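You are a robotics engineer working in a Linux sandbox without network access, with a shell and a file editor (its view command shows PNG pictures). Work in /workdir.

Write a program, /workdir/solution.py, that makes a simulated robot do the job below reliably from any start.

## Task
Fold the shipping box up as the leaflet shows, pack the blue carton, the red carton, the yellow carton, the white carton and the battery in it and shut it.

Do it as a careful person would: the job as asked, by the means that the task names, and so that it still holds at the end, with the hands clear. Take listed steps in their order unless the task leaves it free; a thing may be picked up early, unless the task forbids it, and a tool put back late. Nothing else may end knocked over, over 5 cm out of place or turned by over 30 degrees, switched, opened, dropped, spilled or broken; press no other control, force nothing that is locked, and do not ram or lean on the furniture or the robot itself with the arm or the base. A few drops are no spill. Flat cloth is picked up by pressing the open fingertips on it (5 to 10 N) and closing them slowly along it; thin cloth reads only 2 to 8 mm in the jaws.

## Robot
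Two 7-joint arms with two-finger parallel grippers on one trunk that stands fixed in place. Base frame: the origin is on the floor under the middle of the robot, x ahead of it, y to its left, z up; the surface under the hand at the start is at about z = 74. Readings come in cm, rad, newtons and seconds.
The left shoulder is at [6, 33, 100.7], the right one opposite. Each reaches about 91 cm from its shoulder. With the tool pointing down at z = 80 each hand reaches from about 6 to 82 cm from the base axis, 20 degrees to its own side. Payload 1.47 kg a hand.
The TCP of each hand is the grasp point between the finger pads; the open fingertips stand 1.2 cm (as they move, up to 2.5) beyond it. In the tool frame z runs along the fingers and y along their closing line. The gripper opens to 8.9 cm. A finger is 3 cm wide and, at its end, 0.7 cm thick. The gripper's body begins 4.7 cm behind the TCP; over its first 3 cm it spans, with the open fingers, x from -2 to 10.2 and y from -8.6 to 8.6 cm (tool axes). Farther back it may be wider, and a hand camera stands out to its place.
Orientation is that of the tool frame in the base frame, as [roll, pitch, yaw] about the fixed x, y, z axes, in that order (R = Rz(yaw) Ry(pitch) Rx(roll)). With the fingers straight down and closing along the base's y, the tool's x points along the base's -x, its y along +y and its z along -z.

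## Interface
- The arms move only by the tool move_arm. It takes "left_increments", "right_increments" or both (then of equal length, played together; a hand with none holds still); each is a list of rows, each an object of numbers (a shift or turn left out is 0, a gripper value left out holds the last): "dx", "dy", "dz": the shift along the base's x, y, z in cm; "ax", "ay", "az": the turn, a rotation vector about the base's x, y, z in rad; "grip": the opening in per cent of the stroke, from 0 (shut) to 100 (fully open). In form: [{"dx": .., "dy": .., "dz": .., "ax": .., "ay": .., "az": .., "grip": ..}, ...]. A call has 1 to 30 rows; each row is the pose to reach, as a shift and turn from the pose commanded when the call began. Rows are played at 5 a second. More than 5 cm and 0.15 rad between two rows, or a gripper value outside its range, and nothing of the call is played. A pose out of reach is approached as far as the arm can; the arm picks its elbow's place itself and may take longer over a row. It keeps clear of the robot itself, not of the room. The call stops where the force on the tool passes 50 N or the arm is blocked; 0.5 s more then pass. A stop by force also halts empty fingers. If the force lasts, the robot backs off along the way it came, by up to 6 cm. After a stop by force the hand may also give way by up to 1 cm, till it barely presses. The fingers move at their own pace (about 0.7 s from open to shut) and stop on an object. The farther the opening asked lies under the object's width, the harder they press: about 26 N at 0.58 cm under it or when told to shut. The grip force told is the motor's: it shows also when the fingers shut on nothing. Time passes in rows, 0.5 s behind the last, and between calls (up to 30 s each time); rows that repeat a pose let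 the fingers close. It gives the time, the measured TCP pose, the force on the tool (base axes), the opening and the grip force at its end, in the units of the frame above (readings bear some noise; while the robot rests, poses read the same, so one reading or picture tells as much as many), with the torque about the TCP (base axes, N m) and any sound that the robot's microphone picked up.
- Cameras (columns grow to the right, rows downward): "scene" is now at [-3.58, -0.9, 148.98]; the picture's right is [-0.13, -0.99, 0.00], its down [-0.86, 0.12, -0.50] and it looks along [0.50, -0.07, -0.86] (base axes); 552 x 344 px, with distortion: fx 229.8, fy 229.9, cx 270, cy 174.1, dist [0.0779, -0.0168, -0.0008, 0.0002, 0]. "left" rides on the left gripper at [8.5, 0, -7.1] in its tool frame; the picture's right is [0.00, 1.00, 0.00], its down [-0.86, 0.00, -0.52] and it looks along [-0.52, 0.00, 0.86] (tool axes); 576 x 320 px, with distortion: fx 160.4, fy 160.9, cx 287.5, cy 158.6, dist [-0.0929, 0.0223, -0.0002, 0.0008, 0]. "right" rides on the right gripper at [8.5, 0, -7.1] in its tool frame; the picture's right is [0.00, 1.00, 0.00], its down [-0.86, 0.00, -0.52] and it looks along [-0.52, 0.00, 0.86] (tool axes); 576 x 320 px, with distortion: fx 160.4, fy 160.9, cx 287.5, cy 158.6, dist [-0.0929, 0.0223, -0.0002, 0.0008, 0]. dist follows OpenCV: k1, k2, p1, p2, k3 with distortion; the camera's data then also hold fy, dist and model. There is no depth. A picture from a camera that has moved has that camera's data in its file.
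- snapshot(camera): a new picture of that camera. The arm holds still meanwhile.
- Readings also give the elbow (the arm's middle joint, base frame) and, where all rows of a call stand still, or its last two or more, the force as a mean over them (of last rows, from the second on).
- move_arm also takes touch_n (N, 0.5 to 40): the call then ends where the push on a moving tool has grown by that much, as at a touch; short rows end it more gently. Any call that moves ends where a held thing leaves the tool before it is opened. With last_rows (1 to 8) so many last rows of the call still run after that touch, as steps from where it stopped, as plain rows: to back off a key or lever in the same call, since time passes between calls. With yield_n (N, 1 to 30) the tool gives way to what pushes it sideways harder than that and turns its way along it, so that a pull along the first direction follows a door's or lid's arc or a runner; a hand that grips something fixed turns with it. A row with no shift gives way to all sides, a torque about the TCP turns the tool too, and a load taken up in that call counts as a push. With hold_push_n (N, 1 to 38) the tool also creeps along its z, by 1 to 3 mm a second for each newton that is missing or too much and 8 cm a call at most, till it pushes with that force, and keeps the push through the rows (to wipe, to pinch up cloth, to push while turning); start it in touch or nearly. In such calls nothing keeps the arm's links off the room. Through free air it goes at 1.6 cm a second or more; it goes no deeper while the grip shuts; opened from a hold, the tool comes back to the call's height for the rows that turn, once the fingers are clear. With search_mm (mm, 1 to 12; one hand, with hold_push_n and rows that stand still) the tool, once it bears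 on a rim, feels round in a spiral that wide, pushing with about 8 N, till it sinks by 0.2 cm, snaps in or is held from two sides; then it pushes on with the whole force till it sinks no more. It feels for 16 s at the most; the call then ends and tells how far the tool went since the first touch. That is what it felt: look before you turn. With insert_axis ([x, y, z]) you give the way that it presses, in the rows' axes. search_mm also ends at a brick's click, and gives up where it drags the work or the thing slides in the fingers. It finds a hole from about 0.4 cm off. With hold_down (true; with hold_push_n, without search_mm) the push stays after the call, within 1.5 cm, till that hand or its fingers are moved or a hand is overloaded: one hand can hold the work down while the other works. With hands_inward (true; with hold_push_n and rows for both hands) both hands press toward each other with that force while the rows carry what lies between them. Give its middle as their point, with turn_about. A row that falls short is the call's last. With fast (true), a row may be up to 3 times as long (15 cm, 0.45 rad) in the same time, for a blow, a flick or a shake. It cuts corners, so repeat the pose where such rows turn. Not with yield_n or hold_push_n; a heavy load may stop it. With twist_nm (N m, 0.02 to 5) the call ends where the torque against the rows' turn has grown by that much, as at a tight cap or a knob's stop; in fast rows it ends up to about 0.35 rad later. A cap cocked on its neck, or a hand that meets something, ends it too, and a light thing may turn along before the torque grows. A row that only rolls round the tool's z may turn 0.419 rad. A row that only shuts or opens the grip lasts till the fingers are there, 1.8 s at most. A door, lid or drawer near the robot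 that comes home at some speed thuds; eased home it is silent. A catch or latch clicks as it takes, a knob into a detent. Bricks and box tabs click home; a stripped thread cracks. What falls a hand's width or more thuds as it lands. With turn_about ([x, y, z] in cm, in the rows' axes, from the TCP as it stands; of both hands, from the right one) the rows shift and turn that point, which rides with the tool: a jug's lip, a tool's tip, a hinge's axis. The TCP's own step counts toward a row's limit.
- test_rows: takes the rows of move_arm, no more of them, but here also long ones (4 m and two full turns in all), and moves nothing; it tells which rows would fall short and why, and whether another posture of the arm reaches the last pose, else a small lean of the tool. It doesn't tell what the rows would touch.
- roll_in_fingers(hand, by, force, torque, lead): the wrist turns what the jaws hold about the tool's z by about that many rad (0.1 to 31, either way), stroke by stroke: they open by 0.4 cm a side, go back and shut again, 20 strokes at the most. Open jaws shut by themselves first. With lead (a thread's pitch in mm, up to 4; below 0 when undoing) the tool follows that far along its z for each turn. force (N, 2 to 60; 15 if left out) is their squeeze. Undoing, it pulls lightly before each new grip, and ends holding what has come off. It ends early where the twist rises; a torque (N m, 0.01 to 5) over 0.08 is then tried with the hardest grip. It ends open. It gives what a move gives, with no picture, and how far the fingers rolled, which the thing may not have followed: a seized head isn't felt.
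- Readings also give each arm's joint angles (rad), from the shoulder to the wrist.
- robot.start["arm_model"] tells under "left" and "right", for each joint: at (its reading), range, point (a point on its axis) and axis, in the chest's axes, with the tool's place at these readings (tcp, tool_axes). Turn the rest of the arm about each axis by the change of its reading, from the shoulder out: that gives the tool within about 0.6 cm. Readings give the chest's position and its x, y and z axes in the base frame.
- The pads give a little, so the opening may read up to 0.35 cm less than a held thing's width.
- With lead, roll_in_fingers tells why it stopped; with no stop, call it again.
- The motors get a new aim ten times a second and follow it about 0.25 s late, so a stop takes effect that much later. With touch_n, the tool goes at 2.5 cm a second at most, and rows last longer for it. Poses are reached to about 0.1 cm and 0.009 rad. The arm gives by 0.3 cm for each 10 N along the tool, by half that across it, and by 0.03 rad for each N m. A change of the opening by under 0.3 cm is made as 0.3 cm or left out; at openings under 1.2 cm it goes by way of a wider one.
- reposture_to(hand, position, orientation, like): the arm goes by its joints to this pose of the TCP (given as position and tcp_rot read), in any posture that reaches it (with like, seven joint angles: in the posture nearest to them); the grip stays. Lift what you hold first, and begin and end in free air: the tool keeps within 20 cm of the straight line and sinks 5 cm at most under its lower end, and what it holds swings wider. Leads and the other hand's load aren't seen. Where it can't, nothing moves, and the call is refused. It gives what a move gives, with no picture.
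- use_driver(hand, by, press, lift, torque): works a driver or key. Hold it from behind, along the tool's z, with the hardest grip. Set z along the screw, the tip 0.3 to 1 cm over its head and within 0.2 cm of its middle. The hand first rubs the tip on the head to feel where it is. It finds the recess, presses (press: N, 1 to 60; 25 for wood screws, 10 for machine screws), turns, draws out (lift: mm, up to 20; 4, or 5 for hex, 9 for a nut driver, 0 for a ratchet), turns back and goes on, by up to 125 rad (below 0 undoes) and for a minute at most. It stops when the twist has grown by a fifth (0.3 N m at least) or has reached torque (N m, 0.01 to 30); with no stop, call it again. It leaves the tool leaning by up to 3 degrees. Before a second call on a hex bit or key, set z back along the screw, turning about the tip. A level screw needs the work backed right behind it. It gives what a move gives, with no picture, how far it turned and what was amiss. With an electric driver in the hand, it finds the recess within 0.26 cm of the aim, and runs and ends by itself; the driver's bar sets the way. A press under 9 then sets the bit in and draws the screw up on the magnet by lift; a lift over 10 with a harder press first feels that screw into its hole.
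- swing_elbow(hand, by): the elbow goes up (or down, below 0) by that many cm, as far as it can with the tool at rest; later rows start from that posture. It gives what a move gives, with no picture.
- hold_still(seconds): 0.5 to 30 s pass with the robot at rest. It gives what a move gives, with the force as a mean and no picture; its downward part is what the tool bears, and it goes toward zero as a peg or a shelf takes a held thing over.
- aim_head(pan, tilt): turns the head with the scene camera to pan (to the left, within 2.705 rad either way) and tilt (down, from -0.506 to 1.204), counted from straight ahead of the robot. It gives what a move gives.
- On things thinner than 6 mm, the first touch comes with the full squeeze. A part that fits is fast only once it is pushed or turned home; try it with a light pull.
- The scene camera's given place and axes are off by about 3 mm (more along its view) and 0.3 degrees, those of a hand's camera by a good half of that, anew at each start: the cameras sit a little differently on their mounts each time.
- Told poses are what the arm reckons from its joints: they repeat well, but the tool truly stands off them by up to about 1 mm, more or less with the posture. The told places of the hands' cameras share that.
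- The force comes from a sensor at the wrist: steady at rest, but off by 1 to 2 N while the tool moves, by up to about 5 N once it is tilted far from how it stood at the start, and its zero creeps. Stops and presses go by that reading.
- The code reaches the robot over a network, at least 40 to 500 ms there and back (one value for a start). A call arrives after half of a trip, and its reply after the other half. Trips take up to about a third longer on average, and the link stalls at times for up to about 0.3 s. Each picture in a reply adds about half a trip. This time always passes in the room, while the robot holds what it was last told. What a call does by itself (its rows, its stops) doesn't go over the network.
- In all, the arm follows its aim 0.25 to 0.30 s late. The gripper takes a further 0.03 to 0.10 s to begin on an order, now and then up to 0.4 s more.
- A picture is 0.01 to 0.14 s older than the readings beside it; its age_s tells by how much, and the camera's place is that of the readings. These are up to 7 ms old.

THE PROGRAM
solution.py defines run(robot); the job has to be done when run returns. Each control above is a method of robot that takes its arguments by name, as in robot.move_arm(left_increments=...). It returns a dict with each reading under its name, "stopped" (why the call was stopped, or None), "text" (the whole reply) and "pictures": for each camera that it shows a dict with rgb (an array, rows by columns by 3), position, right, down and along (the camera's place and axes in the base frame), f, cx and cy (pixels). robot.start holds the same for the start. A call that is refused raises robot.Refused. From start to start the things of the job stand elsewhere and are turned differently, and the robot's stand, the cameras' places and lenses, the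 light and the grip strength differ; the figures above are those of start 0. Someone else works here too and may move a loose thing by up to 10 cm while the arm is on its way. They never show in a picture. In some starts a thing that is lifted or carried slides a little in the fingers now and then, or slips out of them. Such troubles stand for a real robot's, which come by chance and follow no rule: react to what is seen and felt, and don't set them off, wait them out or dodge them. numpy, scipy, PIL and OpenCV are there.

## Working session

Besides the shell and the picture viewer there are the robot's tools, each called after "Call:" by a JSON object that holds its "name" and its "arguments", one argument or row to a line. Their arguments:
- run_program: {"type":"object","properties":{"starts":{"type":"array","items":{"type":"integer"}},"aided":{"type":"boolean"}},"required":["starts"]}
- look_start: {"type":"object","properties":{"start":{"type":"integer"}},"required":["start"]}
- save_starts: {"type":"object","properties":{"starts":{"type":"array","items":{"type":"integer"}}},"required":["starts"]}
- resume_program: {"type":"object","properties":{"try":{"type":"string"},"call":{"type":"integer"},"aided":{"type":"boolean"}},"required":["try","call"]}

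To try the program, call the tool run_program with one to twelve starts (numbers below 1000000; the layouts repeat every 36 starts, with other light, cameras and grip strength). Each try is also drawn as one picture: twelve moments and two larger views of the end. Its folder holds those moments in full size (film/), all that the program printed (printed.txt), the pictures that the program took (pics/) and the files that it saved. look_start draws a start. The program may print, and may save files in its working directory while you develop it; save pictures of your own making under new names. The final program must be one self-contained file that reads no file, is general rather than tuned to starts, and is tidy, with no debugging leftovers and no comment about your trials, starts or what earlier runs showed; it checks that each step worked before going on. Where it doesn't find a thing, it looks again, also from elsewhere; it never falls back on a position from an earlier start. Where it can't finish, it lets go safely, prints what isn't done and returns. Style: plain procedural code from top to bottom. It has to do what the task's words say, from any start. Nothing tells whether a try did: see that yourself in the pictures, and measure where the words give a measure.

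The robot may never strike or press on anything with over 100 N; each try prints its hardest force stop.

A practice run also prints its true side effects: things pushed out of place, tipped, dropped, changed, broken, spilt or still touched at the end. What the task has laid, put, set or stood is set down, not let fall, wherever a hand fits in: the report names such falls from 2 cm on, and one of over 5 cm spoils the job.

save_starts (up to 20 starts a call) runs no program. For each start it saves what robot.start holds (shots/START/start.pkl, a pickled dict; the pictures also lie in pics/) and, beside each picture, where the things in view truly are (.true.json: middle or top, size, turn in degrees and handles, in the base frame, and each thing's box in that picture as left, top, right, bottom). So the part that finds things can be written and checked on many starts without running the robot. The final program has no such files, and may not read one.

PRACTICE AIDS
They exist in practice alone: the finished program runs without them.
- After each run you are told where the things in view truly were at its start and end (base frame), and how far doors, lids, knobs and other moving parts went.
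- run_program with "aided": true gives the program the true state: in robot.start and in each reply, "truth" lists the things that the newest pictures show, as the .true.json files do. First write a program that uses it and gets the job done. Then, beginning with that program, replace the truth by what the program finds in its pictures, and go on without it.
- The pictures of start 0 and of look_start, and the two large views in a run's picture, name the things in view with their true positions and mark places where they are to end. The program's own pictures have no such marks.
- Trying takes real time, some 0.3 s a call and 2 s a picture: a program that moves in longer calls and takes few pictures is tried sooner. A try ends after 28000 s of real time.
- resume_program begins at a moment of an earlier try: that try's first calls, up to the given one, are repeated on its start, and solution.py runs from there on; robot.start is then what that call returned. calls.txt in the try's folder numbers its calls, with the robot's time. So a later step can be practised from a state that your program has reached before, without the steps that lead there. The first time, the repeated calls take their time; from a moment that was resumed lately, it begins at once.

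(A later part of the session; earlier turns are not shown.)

Call:
{"name": "run_program", "arguments": {
  "starts": [0,2,7,16,34,13],
  "aided": true
}}

```text
start 0: the program crashed; ended at 170 s after 80 calls; force stops 0; side effects: none; picture: runs/044_start0/film.png
truly, at the start (base frame, cm): shipping box middle [49.6, -0.7, 74.1], turned -110.0 degrees; carton middle [34.0, -27.5, 75.0], turned 50.0 degrees; shipping box inside top [49.8, -0.8, 74.3], turned -110.0 degrees; carton middle [34.1, 25.7, 75.0], turned 94.0 degrees; carton middle [39.5, -17.0, 74.9], turned -122.0 degrees; carton middle [69.1, 29.6, 75.0], turned 41.0 degrees; battery middle [63.7, 18.6, 74.8], turned -58.0 degrees; shipping box left front ear middle [44.4, 13.5, 74.1], turned to -0.0 degrees (shut 90.0, open 0.0); shipping box left side middle [53.6, 10.2, 74.1], turned to 0.0 degrees (shut 90.0, open 0.0); polish bottle middle [39.2, 37.0, 78.4], turned -90.0 degrees; shipping box right side middle [45.7, -11.6, 74.1], turned to 0.0 degrees (shut 90.0, open 0.0); shipping box right front ear middle [36.5, -8.3, 74.1], turned to -0.0 degrees (shut 90.0, open 0.0); shipping box right back ear middle [54.6, -14.8, 74.1], turned to 0.0 degrees (shut 90.0, open 0.0); shipping box left back ear middle [62.5, 6.9, 74.1], turned to 0.0 degrees (shut 90.0, open 0.0); duster middle [54.8, 41.1, 76.0], its own corners [[48.4, 48.3, 76.8], [53.5, 40.3, 74.1], [51.8, 35.9, 75.9], [60.0, 49.0, 74.1]], 26% lying open; shipping box front wall middle [40.6, 2.6, 74.1], turned to -0.0 degrees (shut 90.0, open 0.0)
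truly, at the end (base frame, cm): shipping box middle [49.0, -1.3, 74.2], turned -110.0 degrees; carton middle [34.0, -27.5, 75.0], turned 50.0 degrees; shipping box inside top [49.1, -1.4, 74.3], turned -110.0 degrees; carton middle [34.1, 25.7, 75.0], turned 94.0 degrees; carton middle [39.5, -17.0, 74.9], turned -122.0 degrees; carton middle [69.1, 29.6, 75.0], turned 41.0 degrees; battery middle [63.7, 18.6, 74.8], turned -58.0 degrees; shipping box right side middle [45.6, -10.7, 76.4], turned to 71.4 degrees (shut 90.0, open 0.0); shipping box right front ear middle [40.4, -5.9, 77.4], turned to 95.7 degrees (shut 90.0, open 0.0); shipping box right back ear middle [54.6, -13.9, 76.4], turned to -1.2 degrees (shut 90.0, open 0.0); shipping box back wall middle [58.0, -4.6, 74.2], turned to -0.0 degrees (shut 90.0, open 0.0); shipping box front wall middle [39.9, 1.9, 74.2], turned to 0.0 degrees (shut 90.0, open 0.0); shipping box left front ear middle [45.1, 7.2, 77.1], turned to 95.4 degrees (shut 90.0, open 0.0); shipping box left side middle [52.2, 7.7, 76.5], turned to 79.2 degrees (shut 90.0, open 0.0); shipping box wall top middle [37.4, 2.8, 74.2], turned to 7.5 degrees (shut 90.0, open 0.0); shipping box inner wall middle [34.8, 3.7, 74.5], turned to -1.5 degrees (shut 90.0, open 0.0)
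truly, parts that move: shipping box left front ear turns from 90 (shut) to 0 (open) degrees: -0 at the start, -1.9 to 166.1 on the way, 95.4 at the end; shipping box left side turns from 90 (shut) to 0 (open) degrees: 0 at the start, 0 to 135.3 on the way, 79.2 at the end; shipping box right side turns from 90 (shut) to 0 (open) degrees: 0 at the start, 0 to 135.5 on the way, 71.4 at the end; shipping box right front ear turns from 90 (shut) to 0 (open) degrees: -0 at the start, -2.2 to 167 on the way, 95.7 at the end; shipping box right back ear turns from 90 (shut) to 0 (open) degrees: 0 at the start, -2.2 to 0.1 on the way, -1.2 at the end; shipping box left back ear turns from 90 (shut) to 0 (open) degrees: 0 at the start, -1.9 to 0.1 on the way, -1.2 at the end; shipping box front wall turns from 90 (shut) to 0 (open) degrees: -0 at the start, -0 to 0.1 on the way, 0 at the end; shipping box wall top turns from 90 (shut) to 0 (open) degrees: -0 at the start, -0 to 7.5 on the way, 7.5 at the end
Traceback (most recent call last):
  File "solution.py", line 954, in attempt
    action()
    ~~~~~~^^
  File "solution.py", line 990, in <lambda>
    attempt("locking the front wall", lambda: fold_front(first), folded("front wall", 80), 4)
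                                              ~~~~~~~~~~^^^^^^^
  File "solution.py", line 587, in fold_front
    lift_edge(s, -7.15 * U, 180, 10.15, camera, np.r_[1:12:1.2, 13:30:2, 32:54:3], 0.6)
    ~~~~~~~~~^^^^^^^^^^^^^^^^^^^^^^^^^^^^^^^^^^^^^^^^^^^^^^^^^^^^^^^^^^^^^^^^^^^^^^^^^^
  File "solution.py", line 528, in lift_edge
    raise Snag("the edge slid off the finger")
<run_path>.Snag: the edge slid off the finger

During handling of the above exception, another exception occurred:

Traceback (most recent call last):
  File "solution.py", line 1033, in run
    fold_box()
    ~~~~~~~~^^
  File "solution.py", line 990, in fold_box
    attempt("locking the front wall", lambda: fold_front(first), folded("front wall", 80), 4)
    ~~~~~~~^^^^^^^^^^^^^^^^^^^^^^^^^^^^^^^^^^^^^^^^^^^^^^^^^^^^^^^^^^^^^^^^^^^^^^^^^^^^^^^^^^
  File "solution.py", line 957, in attempt
    back_off()
    ~~~~~~~~^^
  File "solution.py", line 971, in back_off
    play({s: [(position, rotation, gap), (position - 8 * rotation[:, 2], rotation, gap)]}, step=2)
    ~~~~^^^^^^^^^^^^^^^^^^^^^^^^^^^^^^^^^^^^^^^^^^^^^^^^^^^^^^^^^^^^^^^^^^^^^^^^^^^^^^^^^^^^^^^^^^
  File "solution.py", line 214, in play
    raise Snag("an arm fell short of its pose")
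<run_path>.Snag: an arm fell short of its pose

start 2: the program crashed; ended at 179 s after 78 calls; force stops 0; side effects: none; picture: runs/044_start2/film.png
truly, at the start (base frame, cm): shipping box middle [40.9, -1.1, 74.1], turned -62.0 degrees; carton middle [32.0, -26.2, 75.0], turned -22.0 degrees; shipping box inside top [41.0, -1.1, 74.3], turned -62.0 degrees; carton middle [44.6, 21.4, 75.0], turned 92.0 degrees; carton middle [69.6, -11.1, 74.9], turned -23.0 degrees; carton middle [59.2, 27.4, 75.0], turned 130.0 degrees; battery middle [31.7, 31.3, 74.8], turned 120.0 degrees; polish bottle middle [39.2, 37.0, 78.4], turned -90.0 degrees; oil bottle middle [39.2, 43.5, 77.8], turned -90.0 degrees; duster middle [54.8, 41.1, 76.0], its own corners [[48.4, 48.3, 76.8], [53.5, 40.3, 74.1], [51.9, 35.9, 75.9], [60.0, 49.0, 74.1]], 26% lying open; lube bottle middle [39.2, 49.5, 77.0], turned -90.0 degrees; pick tin middle [32.2, 40.5, 75.4], turned -90.0 degrees; shipping box left lid wing middle [52.6, 17.0, 74.1], turned to 0.0 degrees (shut 90.0, open 0.0); shipping box right side middle [46.3, -11.4, 74.1], turned to 0.0 degrees (shut 90.0, open 0.0); shipping box right back ear middle [54.7, -6.9, 74.1], turned to 0.0 degrees (shut 90.0, open 0.0); fret eraser middle [32.2, 48.5, 75.5], turned 0.0 degrees
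truly, at the end (base frame, cm): shipping box middle [40.0, -0.3, 74.2], turned -62.0 degrees; carton middle [32.0, -26.2, 75.0], turned -22.0 degrees; shipping box inside top [40.1, -0.2, 74.3], turned -62.0 degrees; carton middle [69.6, -11.1, 74.9], turned -23.0 degrees; carton middle [59.2, 27.4, 75.0], turned 130.0 degrees; battery middle [31.7, 31.3, 74.8], turned 120.0 degrees; shipping box left side middle [35.3, 8.5, 76.4], turned to 71.0 degrees (shut 90.0, open 0.0); shipping box left front ear middle [30.9, 3.0, 77.4], turned to 96.0 degrees (shut 90.0, open 0.0); shipping box wall top middle [29.1, -6.1, 74.2], turned to 6.3 degrees (shut 90.0, open 0.0); shipping box inner wall middle [26.7, -7.3, 74.4], turned to -1.4 degrees (shut 90.0, open 0.0); shipping box left back ear middle [43.7, 12.9, 76.4], turned to -0.6 degrees (shut 90.0, open 0.0); shipping box front wall middle [31.5, -4.8, 74.2], turned to 0.0 degrees (shut 90.0, open 0.0); shipping box right front ear middle [37.4, -9.3, 77.1], turned to 95.8 degrees (shut 90.0, open 0.0); shipping box back wall middle [48.5, 4.1, 74.2], turned to -0.0 degrees (shut 90.0, open 0.0); shipping box right side middle [44.5, -8.8, 76.5], turned to 79.0 degrees (shut 90.0, open 0.0); shipping box right back ear middle [52.9, -4.4, 76.5], turned to -1.0 degrees (shut 90.0, open 0.0)
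truly, parts that move: shipping box left lid wing turns from 90 (shut) to 0 (open) degrees: 0 at the start, 0 to 0 on the way, 0 at the end; shipping box right side turns from 90 (shut) to 0 (open) degrees: 0 at the start, 0 to 134.8 on the way, 79 at the end; shipping box right back ear turns from 90 (shut) to 0 (open) degrees: 0 at the start, -1.1 to 0.1 on the way, -1 at the end; shipping box left back ear turns from 90 (shut) to 0 (open) degrees: 0 at the start, -0.6 to 0.1 on the way, -0.6 at the end; shipping box left side turns from 90 (shut) to 0 (open) degrees: 0 at the start, 0 to 134.5 on the way, 71 at the end; shipping box back wall turns from 90 (shut) to 0 (open) degrees: -0 at the start, -0 to 0.1 on the way, -0 at the end; shipping box lid turns from 90 (shut) to 0 (open) degrees: -0 at the start, -0 to -0 on the way, -0 at the end; shipping box left front ear turns from 90 (shut) to 0 (open) degrees: -0 at the start, -0.7 to 166.5 on the way, 96 at the end
Traceback (most recent call last):
  File "solution.py", line 954, in attempt
    action()
    ~~~~~~^^
  File "solution.py", line 990, in <lambda>
    attempt("locking the front wall", lambda: fold_front(first), folded("front wall", 80), 4)
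                                              ~~~~~~~~~~^^^^^^^
  File "solution.py", line 587, in fold_front
    lift_edge(s, -7.15 * U, 180, 10.15, camera, np.r_[1:12:1.2, 13:30:2, 32:54:3], 0.6)
    ~~~~~~~~~^^^^^^^^^^^^^^^^^^^^^^^^^^^^^^^^^^^^^^^^^^^^^^^^^^^^^^^^^^^^^^^^^^^^^^^^^^
  File "solution.py", line 528, in lift_edge
    raise Snag("the edge slid off the finger")
<run_path>.Snag: the edge slid off the finger

During handling of the above exception, another exception occurred:

Traceback (most recent call last):
  File "solution.py", line 1033, in run
    fold_box()
    ~~~~~~~~^^
  File "solution.py", line 990, in fold_box
    attempt("locking the front wall", lambda: fold_front(first), folded("front wall", 80), 4)
    ~~~~~~~^^^^^^^^^^^^^^^^^^^^^^^^^^^^^^^^^^^^^^^^^^^^^^^^^^^^^^^^^^^^^^^^^^^^^^^^^^^^^^^^^^
  File "solution.py", line 957, in attempt
    back_off()
    ~~~~~~~~^^
  File "solution.py", line 971, in back_off
    play({s: [(position, rotation, gap), (position - 8 * rotation[:, 2], rotation, gap)]}, step=2)
    ~~~~^^^^^^^^^^^^^^^^^^^^^^^^^^^^^^^^^^^^^^^^^^^^^^^^^^^^^^^^^^^^^^^^^^^^^^^^^^^^^^^^^^^^^^^^^^
  File "solution.py", line 214, in play
    raise Snag("an arm fell short of its pose")
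<run_path>.Snag: an arm fell short of its pose

start 7: the program crashed; ended at 172 s after 79 calls; force stops 0; side effects: none; picture: runs/044_start7/film.png
truly, at the start (base frame, cm): shipping box middle [49.6, 9.2, 74.1], turned -61.0 degrees; carton middle [41.6, -10.6, 75.0], turned 95.0 degrees; shipping box inside top [49.8, 9.3, 74.3], turned -61.0 degrees; carton middle [53.6, 40.9, 75.0], turned 24.0 degrees; carton middle [55.4, -10.4, 74.9], turned -123.0 degrees; carton middle [50.1, 32.5, 75.0], turned 30.0 degrees; battery middle [39.6, 32.9, 74.8], turned -67.0 degrees; shipping box right front ear middle [46.6, -5.6, 74.1], turned to -0.0 degrees (shut 90.0, open 0.0); shipping box right side middle [55.2, -0.9, 74.1], turned to 0.0 degrees (shut 90.0, open 0.0); shipping box front wall middle [41.2, 4.6, 74.1], turned to -0.0 degrees (shut 90.0, open 0.0); shipping box wall top middle [38.8, 3.3, 74.1], turned to -0.0 degrees (shut 90.0, open 0.0); shipping box inner wall middle [36.5, 2.0, 74.1], turned to 0.0 degrees (shut 90.0, open 0.0); polish bottle middle [44.2, 47.0, 78.4], turned -90.0 degrees; shipping box right back ear middle [63.5, 3.7, 74.1], turned to 0.0 degrees (shut 90.0, open 0.0); shipping box back wall middle [58.0, 13.8, 74.1], turned to -0.0 degrees (shut 90.0, open 0.0); shipping box left front ear middle [35.5, 14.7, 74.1], turned to -0.0 degrees (shut 90.0, open 0.0)
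truly, at the end (base frame, cm): shipping box middle [48.7, 9.8, 74.2], turned -61.0 degrees; carton middle [41.6, -10.7, 75.0], turned 95.0 degrees; shipping box inside top [48.9, 9.8, 74.3], turned -61.0 degrees; carton middle [55.4, -10.4, 74.9], turned -123.0 degrees; carton middle [50.1, 32.5, 75.0], turned 30.0 degrees; battery middle [39.6, 32.9, 74.8], turned -67.0 degrees; shipping box left side middle [44.0, 18.4, 76.4], turned to 71.6 degrees (shut 90.0, open 0.0); shipping box left front ear middle [39.6, 12.9, 77.3], turned to 96.7 degrees (shut 90.0, open 0.0); shipping box inner wall middle [35.6, 2.6, 74.5], turned to -1.4 degrees (shut 90.0, open 0.0); shipping box wall top middle [37.9, 3.8, 74.2], turned to 7.9 degrees (shut 90.0, open 0.0); shipping box front wall middle [40.3, 5.2, 74.2], turned to 0.0 degrees (shut 90.0, open 0.0); shipping box left back ear middle [52.3, 23.1, 76.4], turned to -1.2 degrees (shut 90.0, open 0.0); shipping box right front ear middle [46.3, 0.7, 77.1], turned to 96.0 degrees (shut 90.0, open 0.0); shipping box back wall middle [57.1, 14.4, 74.2], turned to -0.0 degrees (shut 90.0, open 0.0); shipping box right side middle [53.3, 1.3, 76.5], turned to 79.2 degrees (shut 90.0, open 0.0); shipping box right back ear middle [61.7, 5.9, 76.5], turned to -1.2 degrees (shut 90.0, open 0.0)
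truly, parts that move: shipping box right front ear turns from 90 (shut) to 0 (open) degrees: -0 at the start, -1.9 to 166.7 on the way, 96 at the end; shipping box right side turns from 90 (shut) to 0 (open) degrees: 0 at the start, 0 to 135.3 on the way, 79.2 at the end; shipping box front wall turns from 90 (shut) to 0 (open) degrees: -0 at the start, -0 to -0 on the way, 0 at the end; shipping box wall top turns from 90 (shut) to 0 (open) degrees: -0 at the start, -0 to 7.9 on the way, 7.9 at the end; shipping box inner wall turns from 90 (shut) to 0 (open) degrees: 0 at the start, -1.5 to 0 on the way, -1.4 at the end; shipping box right back ear turns from 90 (shut) to 0 (open) degrees: 0 at the start, -1.9 to 0.1 on the way, -1.2 at the end; shipping box back wall turns from 90 (shut) to 0 (open) degrees: -0 at the start, -0 to 0.1 on the way, -0 at the end; shipping box left front ear turns from 90 (shut) to 0 (open) degrees: -0 at the start, -1.9 to 166.7 on the way, 96.7 at the end
Traceback (most recent call last):
  File "solution.py", line 954, in attempt
    action()
    ~~~~~~^^
  File "solution.py", line 990, in <lambda>
    attempt("locking the front wall", lambda: fold_front(first), folded("front wall", 80), 4)
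                                              ~~~~~~~~~~^^^^^^^
  File "solution.py", line 587, in fold_front
    lift_edge(s, -7.15 * U, 180, 10.15, camera, np.r_[1:12:1.2, 13:30:2, 32:54:3], 0.6)
    ~~~~~~~~~^^^^^^^^^^^^^^^^^^^^^^^^^^^^^^^^^^^^^^^^^^^^^^^^^^^^^^^^^^^^^^^^^^^^^^^^^^
  File "solution.py", line 528, in lift_edge
    raise Snag("the edge slid off the finger")
<run_path>.Snag: the edge slid off the finger

During handling of the above exception, another exception occurred:

Traceback (most recent call last):
  File "solution.py", line 1033, in run
    fold_box()
    ~~~~~~~~^^
  File "solution.py", line 990, in fold_box
    attempt("locking the front wall", lambda: fold_front(first), folded("front wall", 80), 4)
    ~~~~~~~^^^^^^^^^^^^^^^^^^^^^^^^^^^^^^^^^^^^^^^^^^^^^^^^^^^^^^^^^^^^^^^^^^^^^^^^^^^^^^^^^^
  File "solution.py", line 957, in attempt
    back_off()
    ~~~~~~~~^^
  File "solution.py", line 971, in back_off
    play({s: [(position, rotation, gap), (position - 8 * rotation[:, 2], rotation, gap)]}, step=2)
    ~~~~^^^^^^^^^^^^^^^^^^^^^^^^^^^^^^^^^^^^^^^^^^^^^^^^^^^^^^^^^^^^^^^^^^^^^^^^^^^^^^^^^^^^^^^^^^
  File "solution.py", line 214, in play
    raise Snag("an arm fell short of its pose")
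<run_path>.Snag: an arm fell short of its pose

start 16: the program crashed; ended at 160 s after 80 calls; force stops 0; side effects: none; picture: runs/044_start16/film.png
truly, at the start (base frame, cm): shipping box middle [61.1, -19.6, 74.1], turned -98.0 degrees; carton middle [47.2, -36.5, 75.0], turned -163.0 degrees; shipping box inside top [61.3, -19.6, 74.3], turned -98.0 degrees; carton middle [58.4, 5.7, 75.0], turned -1.0 degrees; carton middle [64.0, -38.1, 74.9], turned -13.0 degrees; carton middle [62.8, 16.4, 75.0], turned -34.0 degrees; battery middle [72.4, 9.0, 74.8], turned -35.0 degrees; shipping box inner wall middle [46.2, -17.5, 74.1], turned to 0.0 degrees (shut 90.0, open 0.0); shipping box right front ear middle [49.8, -29.7, 74.1], turned to -0.0 degrees (shut 90.0, open 0.0); shipping box wall top middle [48.9, -17.9, 74.1], turned to -0.0 degrees (shut 90.0, open 0.0); shipping box front wall middle [51.6, -18.3, 74.1], turned to -0.0 degrees (shut 90.0, open 0.0); shipping box left front ear middle [53.1, -6.8, 74.1], turned to -0.0 degrees (shut 90.0, open 0.0); polish bottle middle [49.2, 27.0, 78.4], turned -90.0 degrees; shipping box right side middle [59.5, -31.1, 74.1], turned to 0.0 degrees (shut 90.0, open 0.0); pick tin middle [42.2, 30.5, 75.4], turned -90.0 degrees; shipping box left side middle [62.7, -8.1, 74.1], turned to 0.0 degrees (shut 90.0, open 0.0)
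truly, at the end (base frame, cm): shipping box middle [60.3, -20.3, 74.2], turned -99.0 degrees; carton middle [47.2, -36.5, 75.0], turned -163.0 degrees; shipping box inside top [60.5, -20.3, 74.3], turned -99.0 degrees; carton middle [58.4, 5.7, 75.0], turned -1.0 degrees; carton middle [64.0, -38.1, 74.9], turned -13.0 degrees; carton middle [62.8, 16.4, 75.0], turned -34.0 degrees; battery middle [72.4, 9.0, 74.8], turned -35.0 degrees; shipping box right side middle [58.8, -30.2, 76.4], turned to 70.0 degrees (shut 90.0, open 0.0); shipping box right front ear middle [52.8, -26.5, 77.4], turned to 95.7 degrees (shut 90.0, open 0.0); shipping box right back ear middle [68.2, -31.7, 76.4], turned to -1.3 degrees (shut 90.0, open 0.0); shipping box back wall middle [69.8, -21.8, 74.2], turned to -0.0 degrees (shut 90.0, open 0.0); shipping box front wall middle [50.9, -18.8, 74.2], turned to 0.0 degrees (shut 90.0, open 0.0); shipping box left front ear middle [54.9, -12.6, 77.1], turned to 95.4 degrees (shut 90.0, open 0.0); shipping box left side middle [61.8, -10.8, 76.5], turned to 78.2 degrees (shut 90.0, open 0.0); shipping box wall top middle [48.2, -18.4, 74.2], turned to 8.1 degrees (shut 90.0, open 0.0); shipping box inner wall middle [45.5, -18.0, 74.5], turned to -1.4 degrees (shut 90.0, open 0.0)
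truly, parts that move: shipping box inner wall turns from 90 (shut) to 0 (open) degrees: 0 at the start, -1.6 to 0 on the way, -1.4 at the end; shipping box right front ear turns from 90 (shut) to 0 (open) degrees: -0 at the start, -1.7 to 165.9 on the way, 95.7 at the end; shipping box wall top turns from 90 (shut) to 0 (open) degrees: -0 at the start, -0 to 8.1 on the way, 8.1 at the end; shipping box front wall turns from 90 (shut) to 0 (open) degrees: -0 at the start, -0 to -0 on the way, 0 at the end; shipping box left front ear turns from 90 (shut) to 0 (open) degrees: -0 at the start, -0 to 167.1 on the way, 95.4 at the end; shipping box right side turns from 90 (shut) to 0 (open) degrees: 0 at the start, 0 to 135.1 on the way, 70 at the end; shipping box left side turns from 90 (shut) to 0 (open) degrees: 0 at the start, 0 to 134 on the way, 78.2 at the end; shipping box left back ear turns from 90 (shut) to 0 (open) degrees: 0 at the start, -0.1 to 0 on the way, -0.1 at the end
Traceback (most recent call last):
  File "solution.py", line 954, in attempt
    action()
    ~~~~~~^^
  File "solution.py", line 990, in <lambda>
    attempt("locking the front wall", lambda: fold_front(first), folded("front wall", 80), 4)
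                                              ~~~~~~~~~~^^^^^^^
  File "solution.py", line 587, in fold_front
    lift_edge(s, -7.15 * U, 180, 10.15, camera, np.r_[1:12:1.2, 13:30:2, 32:54:3], 0.6)
    ~~~~~~~~~^^^^^^^^^^^^^^^^^^^^^^^^^^^^^^^^^^^^^^^^^^^^^^^^^^^^^^^^^^^^^^^^^^^^^^^^^^
  File "solution.py", line 528, in lift_edge
    raise Snag("the edge slid off the finger")
<run_path>.Snag: the edge slid off the finger

During handling of the above exception, another exception occurred:

Traceback (most recent call last):
  File "solution.py", line 1033, in run
    fold_box()
    ~~~~~~~~^^
  File "solution.py", line 990, in fold_box
    attempt("locking the front wall", lambda: fold_front(first), folded("front wall", 80), 4)
    ~~~~~~~^^^^^^^^^^^^^^^^^^^^^^^^^^^^^^^^^^^^^^^^^^^^^^^^^^^^^^^^^^^^^^^^^^^^^^^^^^^^^^^^^^
  File "solution.py", line 957, in attempt
    back_off()
    ~~~~~~~~^^
  File "solution.py", line 971, in back_off
    play({s: [(position, rotation, gap), (position - 8 * rotation[:, 2], rotation, gap)]}, step=2)
    ~~~~^^^^^^^^^^^^^^^^^^^^^^^^^^^^^^^^^^^^^^^^^^^^^^^^^^^^^^^^^^^^^^^^^^^^^^^^^^^^^^^^^^^^^^^^^^
  File "solution.py", line 214, in play
    raise Snag("an arm fell short of its pose")
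<run_path>.Snag: an arm fell short of its pose

start 34: the program crashed; ended at 172 s after 82 calls; force stops 0; side effects: none; picture: runs/044_start34/film.png
truly, at the start (base frame, cm): shipping box middle [50.3, 6.3, 74.1], turned -124.0 degrees; carton middle [34.9, -18.2, 75.0], turned 128.0 degrees; shipping box inside top [50.5, 6.2, 74.3], turned -124.0 degrees; carton middle [65.3, 34.6, 75.0], turned 140.0 degrees; carton middle [52.9, -19.0, 74.9], turned 106.0 degrees; carton middle [57.8, 25.0, 75.0], turned 78.0 degrees; battery middle [32.6, 17.7, 74.8], turned -117.0 degrees; shipping box right back ear middle [51.8, -8.6, 74.1], turned to 0.0 degrees (shut 90.0, open 0.0); shipping box right side middle [43.8, -3.3, 74.1], turned to 0.0 degrees (shut 90.0, open 0.0); shipping box right lid wing middle [60.1, -13.0, 74.1], turned to 0.0 degrees (shut 90.0, open 0.0); shipping box right front ear middle [35.8, 2.2, 74.1], turned to -0.0 degrees (shut 90.0, open 0.0); polish bottle middle [39.2, 42.0, 78.4], turned -90.0 degrees; shipping box back wall middle [58.3, 1.0, 74.1], turned to -0.0 degrees (shut 90.0, open 0.0); shipping box left front ear middle [48.7, 21.4, 74.1], turned to -0.0 degrees (shut 90.0, open 0.0); shipping box lid middle [65.8, -4.1, 74.1], turned to -0.0 degrees (shut 90.0, open 0.0); shipping box inner wall middle [37.9, 14.7, 74.1], turned to 0.0 degrees (shut 90.0, open 0.0)
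truly, at the end (base frame, cm): shipping box middle [49.6, 5.5, 74.2], turned -123.0 degrees; carton middle [34.9, -18.2, 75.0], turned 128.0 degrees; shipping box inside top [49.7, 5.4, 74.3], turned -123.0 degrees; carton middle [65.3, 34.6, 75.0], turned 140.0 degrees; carton middle [52.9, -19.0, 74.9], turned 106.0 degrees; carton middle [57.8, 25.0, 75.0], turned 78.0 degrees; battery middle [32.2, 18.1, 74.8], turned -119.0 degrees; shipping box right side middle [44.2, -2.8, 76.5], turned to 72.5 degrees (shut 90.0, open 0.0); shipping box right front ear middle [40.3, 3.1, 77.3], turned to 96.7 degrees (shut 90.0, open 0.0); shipping box right back ear middle [52.1, -8.0, 76.4], turned to -1.0 degrees (shut 90.0, open 0.0); shipping box back wall middle [57.6, 0.3, 74.2], turned to 0.0 degrees (shut 90.0, open 0.0); shipping box front wall middle [41.5, 10.7, 74.2], turned to 0.0 degrees (shut 90.0, open 0.0); shipping box left front ear middle [47.7, 14.7, 77.1], turned to 95.4 degrees (shut 90.0, open 0.0); shipping box left side middle [54.8, 13.5, 76.5], turned to 79.2 degrees (shut 90.0, open 0.0); shipping box wall top middle [39.2, 12.2, 74.2], turned to 11.7 degrees (shut 90.0, open 0.0); shipping box inner wall middle [37.0, 13.6, 74.7], turned to -1.4 degrees (shut 90.0, open 0.0)
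truly, parts that move: shipping box right back ear turns from 90 (shut) to 0 (open) degrees: 0 at the start, -3.6 to 0.1 on the way, -1 at the end; shipping box right side turns from 90 (shut) to 0 (open) degrees: 0 at the start, 0 to 136.2 on the way, 72.5 at the end; shipping box right lid wing turns from 90 (shut) to 0 (open) degrees: 0 at the start, 0 to 0 on the way, -0 at the end; shipping box right front ear turns from 90 (shut) to 0 (open) degrees: -0 at the start, -3.6 to 165.9 on the way, 96.7 at the end; shipping box back wall turns from 90 (shut) to 0 (open) degrees: -0 at the start, -0 to 0.1 on the way, 0 at the end; shipping box left front ear turns from 90 (shut) to 0 (open) degrees: -0 at the start, -2.1 to 166.2 on the way, 95.4 at the end; shipping box lid turns from 90 (shut) to 0 (open) degrees: -0 at the start, -0 to -0 on the way, -0 at the end; shipping box inner wall turns from 90 (shut) to 0 (open) degrees: 0 at the start, -1.5 to 0 on the way, -1.4 at the end
Traceback (most recent call last):
  File "solution.py", line 954, in attempt
    action()
    ~~~~~~^^
  File "solution.py", line 990, in <lambda>
    attempt("locking the front wall", lambda: fold_front(first), folded("front wall", 80), 4)
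                                              ~~~~~~~~~~^^^^^^^
  File "solution.py", line 587, in fold_front
    lift_edge(s, -7.15 * U, 180, 10.15, camera, np.r_[1:12:1.2, 13:30:2, 32:54:3], 0.6)
    ~~~~~~~~~^^^^^^^^^^^^^^^^^^^^^^^^^^^^^^^^^^^^^^^^^^^^^^^^^^^^^^^^^^^^^^^^^^^^^^^^^^
  File "solution.py", line 528, in lift_edge
    raise Snag("the edge slid off the finger")
<run_path>.Snag: the edge slid off the finger

During handling of the above exception, another exception occurred:

Traceback (most recent call last):
  File "solution.py", line 1033, in run
    fold_box()
    ~~~~~~~~^^
  File "solution.py", line 990, in fold_box
    attempt("locking the front wall", lambda: fold_front(first), folded("front wall", 80), 4)
    ~~~~~~~^^^^^^^^^^^^^^^^^^^^^^^^^^^^^^^^^^^^^^^^^^^^^^^^^^^^^^^^^^^^^^^^^^^^^^^^^^^^^^^^^^
  File "solution.py", line 957, in attempt
    back_off()
    ~~~~~~~~^^
  File "solution.py", line 971, in back_off
    play({s: [(position, rotation, gap), (position - 8 * rotation[:, 2], rotation, gap)]}, step=2)
    ~~~~^^^^^^^^^^^^^^^^^^^^^^^^^^^^^^^^^^^^^^^^^^^^^^^^^^^^^^^^^^^^^^^^^^^^^^^^^^^^^^^^^^^^^^^^^^
  File "solution.py", line 214, in play
    raise Snag("an arm fell short of its pose")
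<run_path>.Snag: an arm fell short of its pose

start 13: the program crashed; ended at 36 s after 19 calls; force stops 0; side effects: none; picture: runs/044_start13/film.png
truly, at the start (base frame, cm): shipping box middle [54.5, -14.2, 74.1], turned -75.0 degrees; carton middle [61.2, -41.0, 75.0], turned -42.0 degrees; shipping box inside top [54.7, -14.2, 74.3], turned -75.0 degrees; carton middle [77.7, 9.6, 75.0], turned -151.0 degrees; carton middle [67.1, -30.2, 74.9], turned -7.0 degrees; carton middle [50.5, 21.8, 75.0], turned -37.0 degrees; battery middle [65.1, 15.4, 74.8], turned 43.0 degrees; polish bottle middle [44.2, 27.0, 78.4], turned -90.0 degrees; shipping box left side middle [51.5, -3.0, 74.1], turned to 0.0 degrees (shut 90.0, open 0.0); shipping box right front ear middle [48.1, -27.9, 74.1], turned to -0.0 degrees (shut 90.0, open 0.0); shipping box right side middle [57.5, -25.4, 74.1], turned to 0.0 degrees (shut 90.0, open 0.0); shipping box left front ear middle [42.1, -5.6, 74.1], turned to -0.0 degrees (shut 90.0, open 0.0); oil bottle middle [44.2, 33.5, 77.8], turned -90.0 degrees; pick tin middle [37.2, 30.5, 75.4], turned -90.0 degrees; shipping box left back ear middle [60.7, -0.6, 74.1], turned to 0.0 degrees (shut 90.0, open 0.0); shipping box right back ear middle [66.7, -22.9, 74.1], turned to 0.0 degrees (shut 90.0, open 0.0)
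truly, at the end (base frame, cm): shipping box middle [54.6, -14.0, 74.1], turned -75.0 degrees; carton middle [61.2, -41.0, 75.0], turned -42.0 degrees; shipping box inside top [54.7, -13.9, 74.3], turned -75.0 degrees; carton middle [67.1, -30.2, 74.9], turned -7.0 degrees; carton middle [50.5, 21.8, 75.0], turned -37.0 degrees; battery middle [65.1, 15.4, 74.8], turned 43.0 degrees; shipping box right side middle [57.5, -25.2, 74.3], turned to 4.2 degrees (shut 90.0, open 0.0); shipping box left side middle [51.7, -2.8, 74.2], turned to 0.0 degrees (shut 90.0, open 0.0); shipping box right back ear middle [66.7, -22.8, 74.3], turned to 0.1 degrees (shut 90.0, open 0.0); shipping box right front ear middle [48.0, -27.6, 74.3], turned to -0.0 degrees (shut 90.0, open 0.0); shipping box left back ear middle [60.9, -0.4, 74.2], turned to 0.1 degrees (shut 90.0, open 0.0); shipping box back wall middle [63.8, -11.6, 74.1], turned to 0.0 degrees (shut 90.0, open 0.0); shipping box left front ear middle [42.2, -5.2, 74.2], turned to -0.0 degrees (shut 90.0, open 0.0); shipping box front wall middle [45.3, -16.4, 74.2], turned to 0.0 degrees (shut 90.0, open 0.0); shipping box wall top middle [42.6, -17.1, 74.2], turned to -0.0 degrees (shut 90.0, open 0.0); shipping box inner wall middle [40.0, -17.7, 74.2], turned to -0.0 degrees (shut 90.0, open 0.0)
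truly, parts that move: shipping box left side turns from 90 (shut) to 0 (open) degrees: 0 at the start, 0 to 0 on the way, 0 at the end; shipping box right front ear turns from 90 (shut) to 0 (open) degrees: -0 at the start, -0 to -0 on the way, -0 at the end; shipping box right side turns from 90 (shut) to 0 (open) degrees: 0 at the start, 0 to 4.2 on the way, 4.2 at the end; shipping box left front ear turns from 90 (shut) to 0 (open) degrees: -0 at the start, -0 to -0 on the way, -0 at the end; shipping box left back ear turns from 90 (shut) to 0 (open) degrees: 0 at the start, 0 to 0.1 on the way, 0.1 at the end; shipping box right back ear turns from 90 (shut) to 0 (open) degrees: 0 at the start, 0 to 0.1 on the way, 0.1 at the end; shipping box left lid wing turns from 90 (shut) to 0 (open) degrees: 0 at the start, 0 to 0 on the way, 0 at the end; shipping box back wall turns from 90 (shut) to 0 (open) degrees: -0 at the start, -0 to 0.1 on the way, 0 at the end
Traceback (most recent call last):
  File "solution.py", line 954, in attempt
    action()
    ~~~~~~^^
  File "solution.py", line 987, in <lambda>
    attempt(f"folding up the {HAND[s]} side", lambda: fold_side(s), folded(f"{HAND[s]} side", 68))
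                                                      ~~~~~~~~~^^^
  File "solution.py", line 535, in fold_side
    lift_edge(s, 9.15 * s * V, 90 * s, 4.85, 0, np.r_[1:15:2, 16:53:4], 0)
    ~~~~~~~~~^^^^^^^^^^^^^^^^^^^^^^^^^^^^^^^^^^^^^^^^^^^^^^^^^^^^^^^^^^^^^
  File "solution.py", line 528, in lift_edge
    raise Snag("the edge slid off the finger")
<run_path>.Snag: the edge slid off the finger

During handling of the above exception, another exception occurred:

Traceback (most recent call last):
  File "solution.py", line 1033, in run
    fold_box()
    ~~~~~~~~^^
  File "solution.py", line 987, in fold_box
    attempt(f"folding up the {HAND[s]} side", lambda: fold_side(s), folded(f"{HAND[s]} side", 68))
    ~~~~~~~^^^^^^^^^^^^^^^^^^^^^^^^^^^^^^^^^^^^^^^^^^^^^^^^^^^^^^^^^^^^^^^^^^^^^^^^^^^^^^^^^^^^^^^
  File "solution.py", line 957, in attempt
    back_off()
    ~~~~~~~~^^
  File "solution.py", line 971, in back_off
    play({s: [(position, rotation, gap), (position - 8 * rotation[:, 2], rotation, gap)]}, step=2)
    ~~~~^^^^^^^^^^^^^^^^^^^^^^^^^^^^^^^^^^^^^^^^^^^^^^^^^^^^^^^^^^^^^^^^^^^^^^^^^^^^^^^^^^^^^^^^^^
  File "solution.py", line 214, in play
    raise Snag("an arm fell short of its pose")
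<run_path>.Snag: an arm fell short of its pose
```

```bash
cd /workdir; tail -12 runs/044_start0/trace.txt | cut -c1-210; echo; tail -12 runs/044_start13/trace.txt| cut -c1-210; grep -h NOTE runs/044*/log.txt | cut -c1-150
```

```text
c69 t145 fold_ear/567 [-1.6  7.3  9. ] g4.00 F[-0.5 -0.6  0.3] q[ 0.6  0.3 -0.1  2.   0.   0.8  0.2] | [ 1.9 -2.1  0.4] g0.00 F[-0.2 -1.5 16.6] q[0.1 0.5 0.5 2.3 0.6 0.1 0.2]
c70 t148 park/251 [-6.3 20.1 16.9] g0.00 F[-0.4 -0.3 -0.2] q[ 0.5 -0.2 -0.2  2.5 -0.3  0.5  0.5] | [ 1.9 -2.1  0.4] g0.00 F[-0.9 -1.8 17.2] q[0.1 0.5 0.5 2.3 0.6 0.1 0.2]
#    box 49.6 -0.5 -20 ls=79 lfe=96 rs=79 rfe=96
# == locking the front wall  (call 73, t=148)
c74 t150 brace/392 [-6.3 20.2 16.9] g0.00 F[-0.3 -0.4 -0.1] q[ 0.5 -0.2 -0.2  2.5 -0.3  0.5  0.5] | [ 1.9 -2.   0.4] g0.00 F[ 3.4  1.5 17.6] q[0.1 0.5 0.5 2.3 0.6 0.1 0.2]
c75 t154 lift_edge/519 [-13.3  -0.    1.3] g6.01 F[-0.1 -0.3  0.4] q[ 0.6  0.2  0.2  2.5 -0.2  0.4  2.1] | [ 1.9 -2.   0.4] g0.00 F[ 3.   1.2 17.8] q[0.1 0.5 0.5 2.3 0.6 0.1 0.2]
c76 t157 lift_edge/521 [-14.1  -0.    0.3] g6.24 F[-9.9 -1.1  3.2] q[ 0.6  0.2  0.2  2.5 -0.2  0.4  2.1] | [ 1.9 -2.   0.4] g0.00 F[ 3.4  1.5 17.5] q[0.1 0.5 0.5 2.3 0.6 0.1 0.2]
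c77 t164 lift_edge/524 [-9.6  0.   8.3] g6.01 F[-0.2 -0.1  0. ] q[ 0.6 -0.   0.1  2.6 -0.7  0.2  2.6] | [ 1.9 -2.   0.3] g0.00 F[ 3.3 -0.4 19.9] q[0.1 0.5 0.5 2.3 0.6 0.1 0.2]
c78 t165 lift_edge/526 [-12.2  -0.    8.8] g6.01 F[ 0.1 -0.5 -0.2] q[ 0.6 -0.1  0.1  2.7 -0.7  0.2  2.6] | [ 1.9 -2.   0.3] g0.00 F[ 3.  -0.5 20.1] q[0.1 0.5 0.5 2.3 0.6 0.1 0.2]
# locking the front wall: the edge slid off the finger
c79 t167 back_off/971 [-15.6  -0.   16.5] g7.52 F[-0.1 -0.1 -0.3] q[ 0.8 -0.4 -0.   2.7 -0.4  0.5  2.4] | [ 1.9 -2.   0.3] g0.00 F[ 3.5 -0.2 19.6] q[0.1 0.5 0.5 2.3 0.6 0.1 0.2]
c80 t170 back_off/971 [-15.5  -0.   16.5] g7.52 F[ 0.2 -0.2 -0.1] q[ 0.8 -0.4 -0.   2.7 -0.4  0.5  2.4] | [ 1.1 -5.9  6.2] g1.48 F[ 0.4 -0.1 -0.8] q[0.  0.2 0.5 2.4 0.7 0.3 0.2]

c7 t14 hold_floor/398 [1.4 1.8 7. ] g0.00 F[1.  0.3 0.4] q[0.4 0.6 0.4 1.8 0.1 0.4 0.8] | [ -4.5 -20.5  17. ] g0.00 F[ 0.1 -0.   0.2] q[-0.2 -0.1  0.1  2.4  0.1  0.5 -0.1]
c8 t18 hold_floor/399 [1.5 1.8 0.5] g0.00 F[ 1.5 -0.3  1.1] q[0.4 0.8 0.3 1.8 0.1 0.3 0.7] | [ -4.5 -20.5  17. ] g0.00 F[0.2 0.  0.2] q[-0.2 -0.1  0.1  2.4  0.1  0.5 -0.1]
c9 t19 brace/392 [1.5 1.7 0.4] g0.00 F[-2.2  3.5 11.1] q[0.4 0.8 0.4 1.8 0.1 0.3 0.7] | [ -4.5 -20.5  17. ] g0.00 F[0.2 0.  0.2] q[-0.2 -0.1  0.1  2.4  0.1  0.5 -0.1]
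c10 t20 brace/392 [1.6 1.7 0.4] g0.00 F[-1.4  1.5 14.3] q[0.4 0.8 0.4 1.8 0.1 0.3 0.7] | [ -4.5 -20.5  17. ] g0.00 F[0.3 0.  0.4] q[-0.2 -0.1  0.1  2.4  0.1  0.5 -0.1]
#    box 54.7 -14.4 15 
c14 t22 brace/392 [1.4 1.9 0.4] g0.00 F[-1.9  6.2 19.2] q[0.4 0.8 0.4 1.8 0.1 0.3 0.7] | [ -4.6 -20.3  17. ] g0.00 F[0.2 0.1 0.3] q[-0.2 -0.1  0.1  2.4  0.1  0.5 -0.1]
c15 t24 lift_edge/519 [1.4 1.9 0.4] g0.00 F[-1.7  5.9 19.2] q[0.4 0.8 0.4 1.8 0.1 0.3 0.7] | [ -0.1 -10.    1.2] g6.00 F[0.  0.  0.3] q[-0.1  0.5  0.2  2.   0.   0.7 -0.2]
c16 t27 lift_edge/521 [1.4 1.9 0.4] g0.00 F[-1.9  6.  19.3] q[0.4 0.8 0.4 1.8 0.1 0.3 0.7] | [  0.1 -10.9   0.5] g6.12 F[ 3.2 -7.7 -0.4] q[-0.1  0.5  0.2  2.   0.   0.6 -0.2]
c17 t32 lift_edge/524 [1.4 1.9 0.4] g0.00 F[-1.8  6.  19.1] q[0.4 0.8 0.4 1.8 0.1 0.3 0.7] | [-0.  -8.8  4.5] g6.00 F[ 0.2 -0.1  0.2] q[-0.3  0.5  0.3  2.   0.3  0.8 -0.4]
c18 t33 lift_edge/526 [1.4 1.9 0.4] g0.00 F[-1.8  5.6 19.2] q[0.4 0.8 0.4 1.8 0.1 0.3 0.7] | [  0.  -11.3   4.9] g6.00 F[ 0.  -0.2  0.1] q[-0.3  0.5  0.3  1.9  0.3  0.9 -0.5]
# folding up the right side: the edge slid off the finger
c19 t36 back_off/971 [1.1 5.6 6. ] g1.48 F[1.2 0.8 0.1] q[0.3 0.6 0.4 1.9 0.2 0.4 0.7] | [  0.  -11.3   4.9] g6.00 F[ 0.  -0.2  0.2] q[-0.3  0.5  0.3  1.9  0.3  0.9 -0.5]
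   NOTE c50 fold_ear: stopped in row 17 (right hand): the held thing left the tool
```

```bash
cd /workdir; for s in 0 2 7 16 34 13; do echo "start $s"; grep -E "lift_edge/52[14]" runs/044_start$s/trace.txt | sed -E 's/q\[[^]]*\]//g; s/lift_edge//' | cut -c1-130; done; grep -B2 -A3 "c50 " runs/044_start*/trace.txt | grep -B3 -A4 NOTE | sed -E 's/q\[[^]]*\]//g' | cut -c20-160; grep -l "front" runs/0[12]*/printed.txt; 
```

```text
start 0
c16 t29 /521 [ 0.1 10.9  0.4] g6.20 F[ 1.8  7.7 -0.3]  | [ 1.5 -1.8  0.3] g0.00 F[-3.2 -6.3 23.4] 
c17 t33 /524 [0.1 9.7 4.5] g6.24 F[-1.2  9.2  3.9]  | [ 1.5 -1.8  0.3] g0.00 F[-2.8 -6.6 23.6] 
c37 t73 /521 [1.7 2.2 0.2] g0.00 F[-3.   3.3 21.2]  | [  0.1 -10.8   0.4] g6.20 F[ 0.4 -9.2  4.2] 
c38 t78 /524 [1.7 2.2 0.2] g0.00 F[-2.9  3.7 20.9]  | [ 0.1 -9.7  4.5] g6.29 F[ -1.5 -13.2   6.4] 
c76 t157 /521 [-14.1  -0.    0.3] g6.24 F[-9.9 -1.1  3.2]  | [ 1.9 -2.   0.4] g0.00 F[ 3.4  1.5 17.5] 
c77 t164 /524 [-9.6  0.   8.3] g6.01 F[-0.2 -0.1  0. ]  | [ 1.9 -2.   0.3] g0.00 F[ 3.3 -0.4 19.9] 
start 2
c16 t31 /521 [1.5 1.9 0.4] g0.00 F[-1.5  5.3 23.5]  | [  0.1 -10.8   0.4] g6.12 F[ 1.7 -6.1 -0.2] 
c17 t36 /524 [1.5 1.9 0.4] g0.00 F[-1.6  5.7 23.8]  | [ 0.1 -9.6  4.5] g6.24 F[ -1.3 -10.6   4.1] 
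c36 t78 /521 [ 0.1 10.7  0.4] g6.21 F[0.3 7.6 5.1]  | [ 1.6 -2.4  0.4] g0.00 F[-1.1 -3.1 17. ] 
c37 t83 /524 [-0.   9.8  4. ] g6.33 F[-1.2 14.5  5.5]  | [ 1.6 -2.5  0.3] g0.00 F[-2.2 -5.5 18.4] 
c75 t168 /521 [1.7 1.9 0.4] g0.00 F[ 3.9 -0.9 18.9]  | [-14.1   0.1   0.3] g6.33 F[-11.7   2.    9. ] 
c76 t175 /524 [1.7 1.9 0.4] g0.00 F[ 4.1 -0.7 19.1]  | [-9.8 -0.1  8.4] g6.03 F[ 0.1  0.3 -0.3] 
start 7
c16 t30 /521 [1.5 1.9 0.3] g0.00 F[-3.   7.2 25.3]  | [  0.1 -10.8   0.3] g6.16 F[ 1.2 -6.6  0.8] 
c17 t34 /524 [1.5 1.9 0.3] g0.00 F[-2.7  7.1 25.1]  | [ 0.1 -9.7  4.5] g6.25 F[ -0.9 -10.    3.6] 
c37 t75 /521 [ 0.1 10.8  0.3] g6.20 F[1.6 8.6 2.5]  | [ 1.7 -2.   0.3] g0.00 F[-3.4 -2.9 20.1] 
c38 t80 /524 [0.  9.6 4.3] g6.36 F[-1.  13.9  6.5]  | [ 1.8 -2.1  0.3] g0.00 F[-2.3 -4.6 19.8] 
c76 t161 /521 [1.9 2.  0.3] g0.00 F[ 3.3  0.7 21.1]  | [-14.1   0.1   0.3] g6.27 F[-8.6 -0.3  4.6] 
c77 t167 /524 [1.9 2.  0.3] g0.00 F[ 3.4  0.8 21.1]  | [-9.6  0.1  8.3] g6.05 F[ 0.1  0.3 -0.2] 
start 16
c16 t25 /521 [ 0.2 10.9  0.3] g6.12 F[ 0.9  5.8 -0.1]  | [ 1.5 -1.8  0.3] g0.00 F[-3.7 -3.4 21.6] 
c17 t30 /524 [0.2 9.7 4.4] g6.20 F[-3.6 11.4  4.4]  | [ 1.5 -1.8  0.3] g0.00 F[-2.6 -3.9 21. ] 
c37 t67 /521 [1.7 1.8 0.3] g0.00 F[-2.2  4.1 16.5]  | [  0.1 -10.8   0.4] g6.12 F[ 0.7 -6.5  1. ] 
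c38 t72 /524 [1.7 1.9 0.3] g0.00 F[-2.7  4.9 16.9]  | [ 0.1 -9.7  4.4] g6.20 F[ -3.1 -10.7   4. ] 
c76 t146 /521 [-14.1  -0.1   0.3] g6.20 F[-7.8  0.3  2.4]  | [ 2.  -2.3  0.4] g0.00 F[ 4.7  0.6 16.4] 
c77 t153 /524 [-9.6 -0.   8.1] g6.04 F[-0.1 -0.4  1.2]  | [ 2.  -2.3  0.3] g0.00 F[ 4.6  0.6 16.5] 
start 34
c16 t30 /521 [ 0.1 10.8  0.5] g6.10 F[ 1.9  6.3 -0.6]  | [ 1.6 -1.9  0.3] g0.00 F[-0.9 -6.7 20.3] 
c17 t34 /524 [0.  9.7 4.6] g6.22 F[-2.6  9.4  2.1]  | [ 1.5 -1.9  0.3] g0.00 F[-1.2 -7.6 20.9] 
c37 t74 /521 [1.7 2.3 0.4] g0.00 F[-1.9  2.7 21.1]  | [  0.  -10.8   0.3] g6.22 F[-1.1 -8.2  3.2] 
c38 t78 /524 [1.7 2.3 0.4] g0.00 F[-2.   3.3 20.8]  | [ 0.  -9.7  4.4] g6.33 F[ -1.6 -13.    5.5] 
c78 t160 /521 [-14.    0.1   0.4] g6.25 F[-7.5  0.6  5.7]  | [ 1.4 -1.8  0.3] g0.00 F[ 2.9 -1.1 18.7] 
c79 t166 /524 [-9.6  0.1  8.1] g6.03 F[-0.3 -1.5 -1. ]  | [ 1.4 -1.8  0.3] g0.00 F[ 3.3 -0.6 18.5] 
start 13
c16 t27 /521 [1.4 1.9 0.4] g0.00 F[-1.9  6.  19.3]  | [  0.1 -10.9   0.5] g6.12 F[ 3.2 -7.7 -0.4] 
c17 t32 /524 [1.4 1.9 0.4] g0.00 F[-1.8  6.  19.1]  | [-0.  -8.8  4.5] g6.00 F[ 0.2 -0.1  0.2] 

ace.txt-c48 t103 fold_ear/562 [1.6 2.2 0.4] g0.00 F[-2.2  3.  21.5]  | [-12.6 -15.5   6. ] g6.47 F[-0.1  0.  -0.1] 
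ace.txt-c49 t105 fold_ear/563 [1.6 2.2 0.4] g0.00 F[-2.2  3.1 21.6]  | [-12.6 -15.6   2.6] g6.47 F[-0.3  0.2 -0.1] 
ace.txt:#    NOTE c50 fold_ear: stopped in row 17 (right hand): the held thing left the tool
ace.txt:c50 t110 fold_ear/565 [1.7 2.2 0.5] g0.00 F[-2.5 -0.2  3. ]  | [-1.6 -8.5  2.6] g1.78 F[-0.3 -0.4  0.6] 
ace.txt-c51 t111 fold_ear/565 [1.7 2.2 0.5] g0.00 F[-2.5 -0.2  2.5]  | [-1.6 -8.5  2.6] g1.78 F[-0.7 -0.4  0.2] 
ace.txt-c52 t115 fold_ear/566 [1.7 2.2 0.5] g0.00 F[-2.2 -0.2  2.6]  | [-1.6 -8.5  2.6] g1.78 F[-0.5 -0.5  0. ] 
ace.txt-c53 t116 fold_ear/567 [1.7 2.3 0.5] g0.00 F[-2.5  0.5  2.4]  | [-1.6 -7.3  9. ] g3.96 F[ 0.2 -0.1  0.3] 
```

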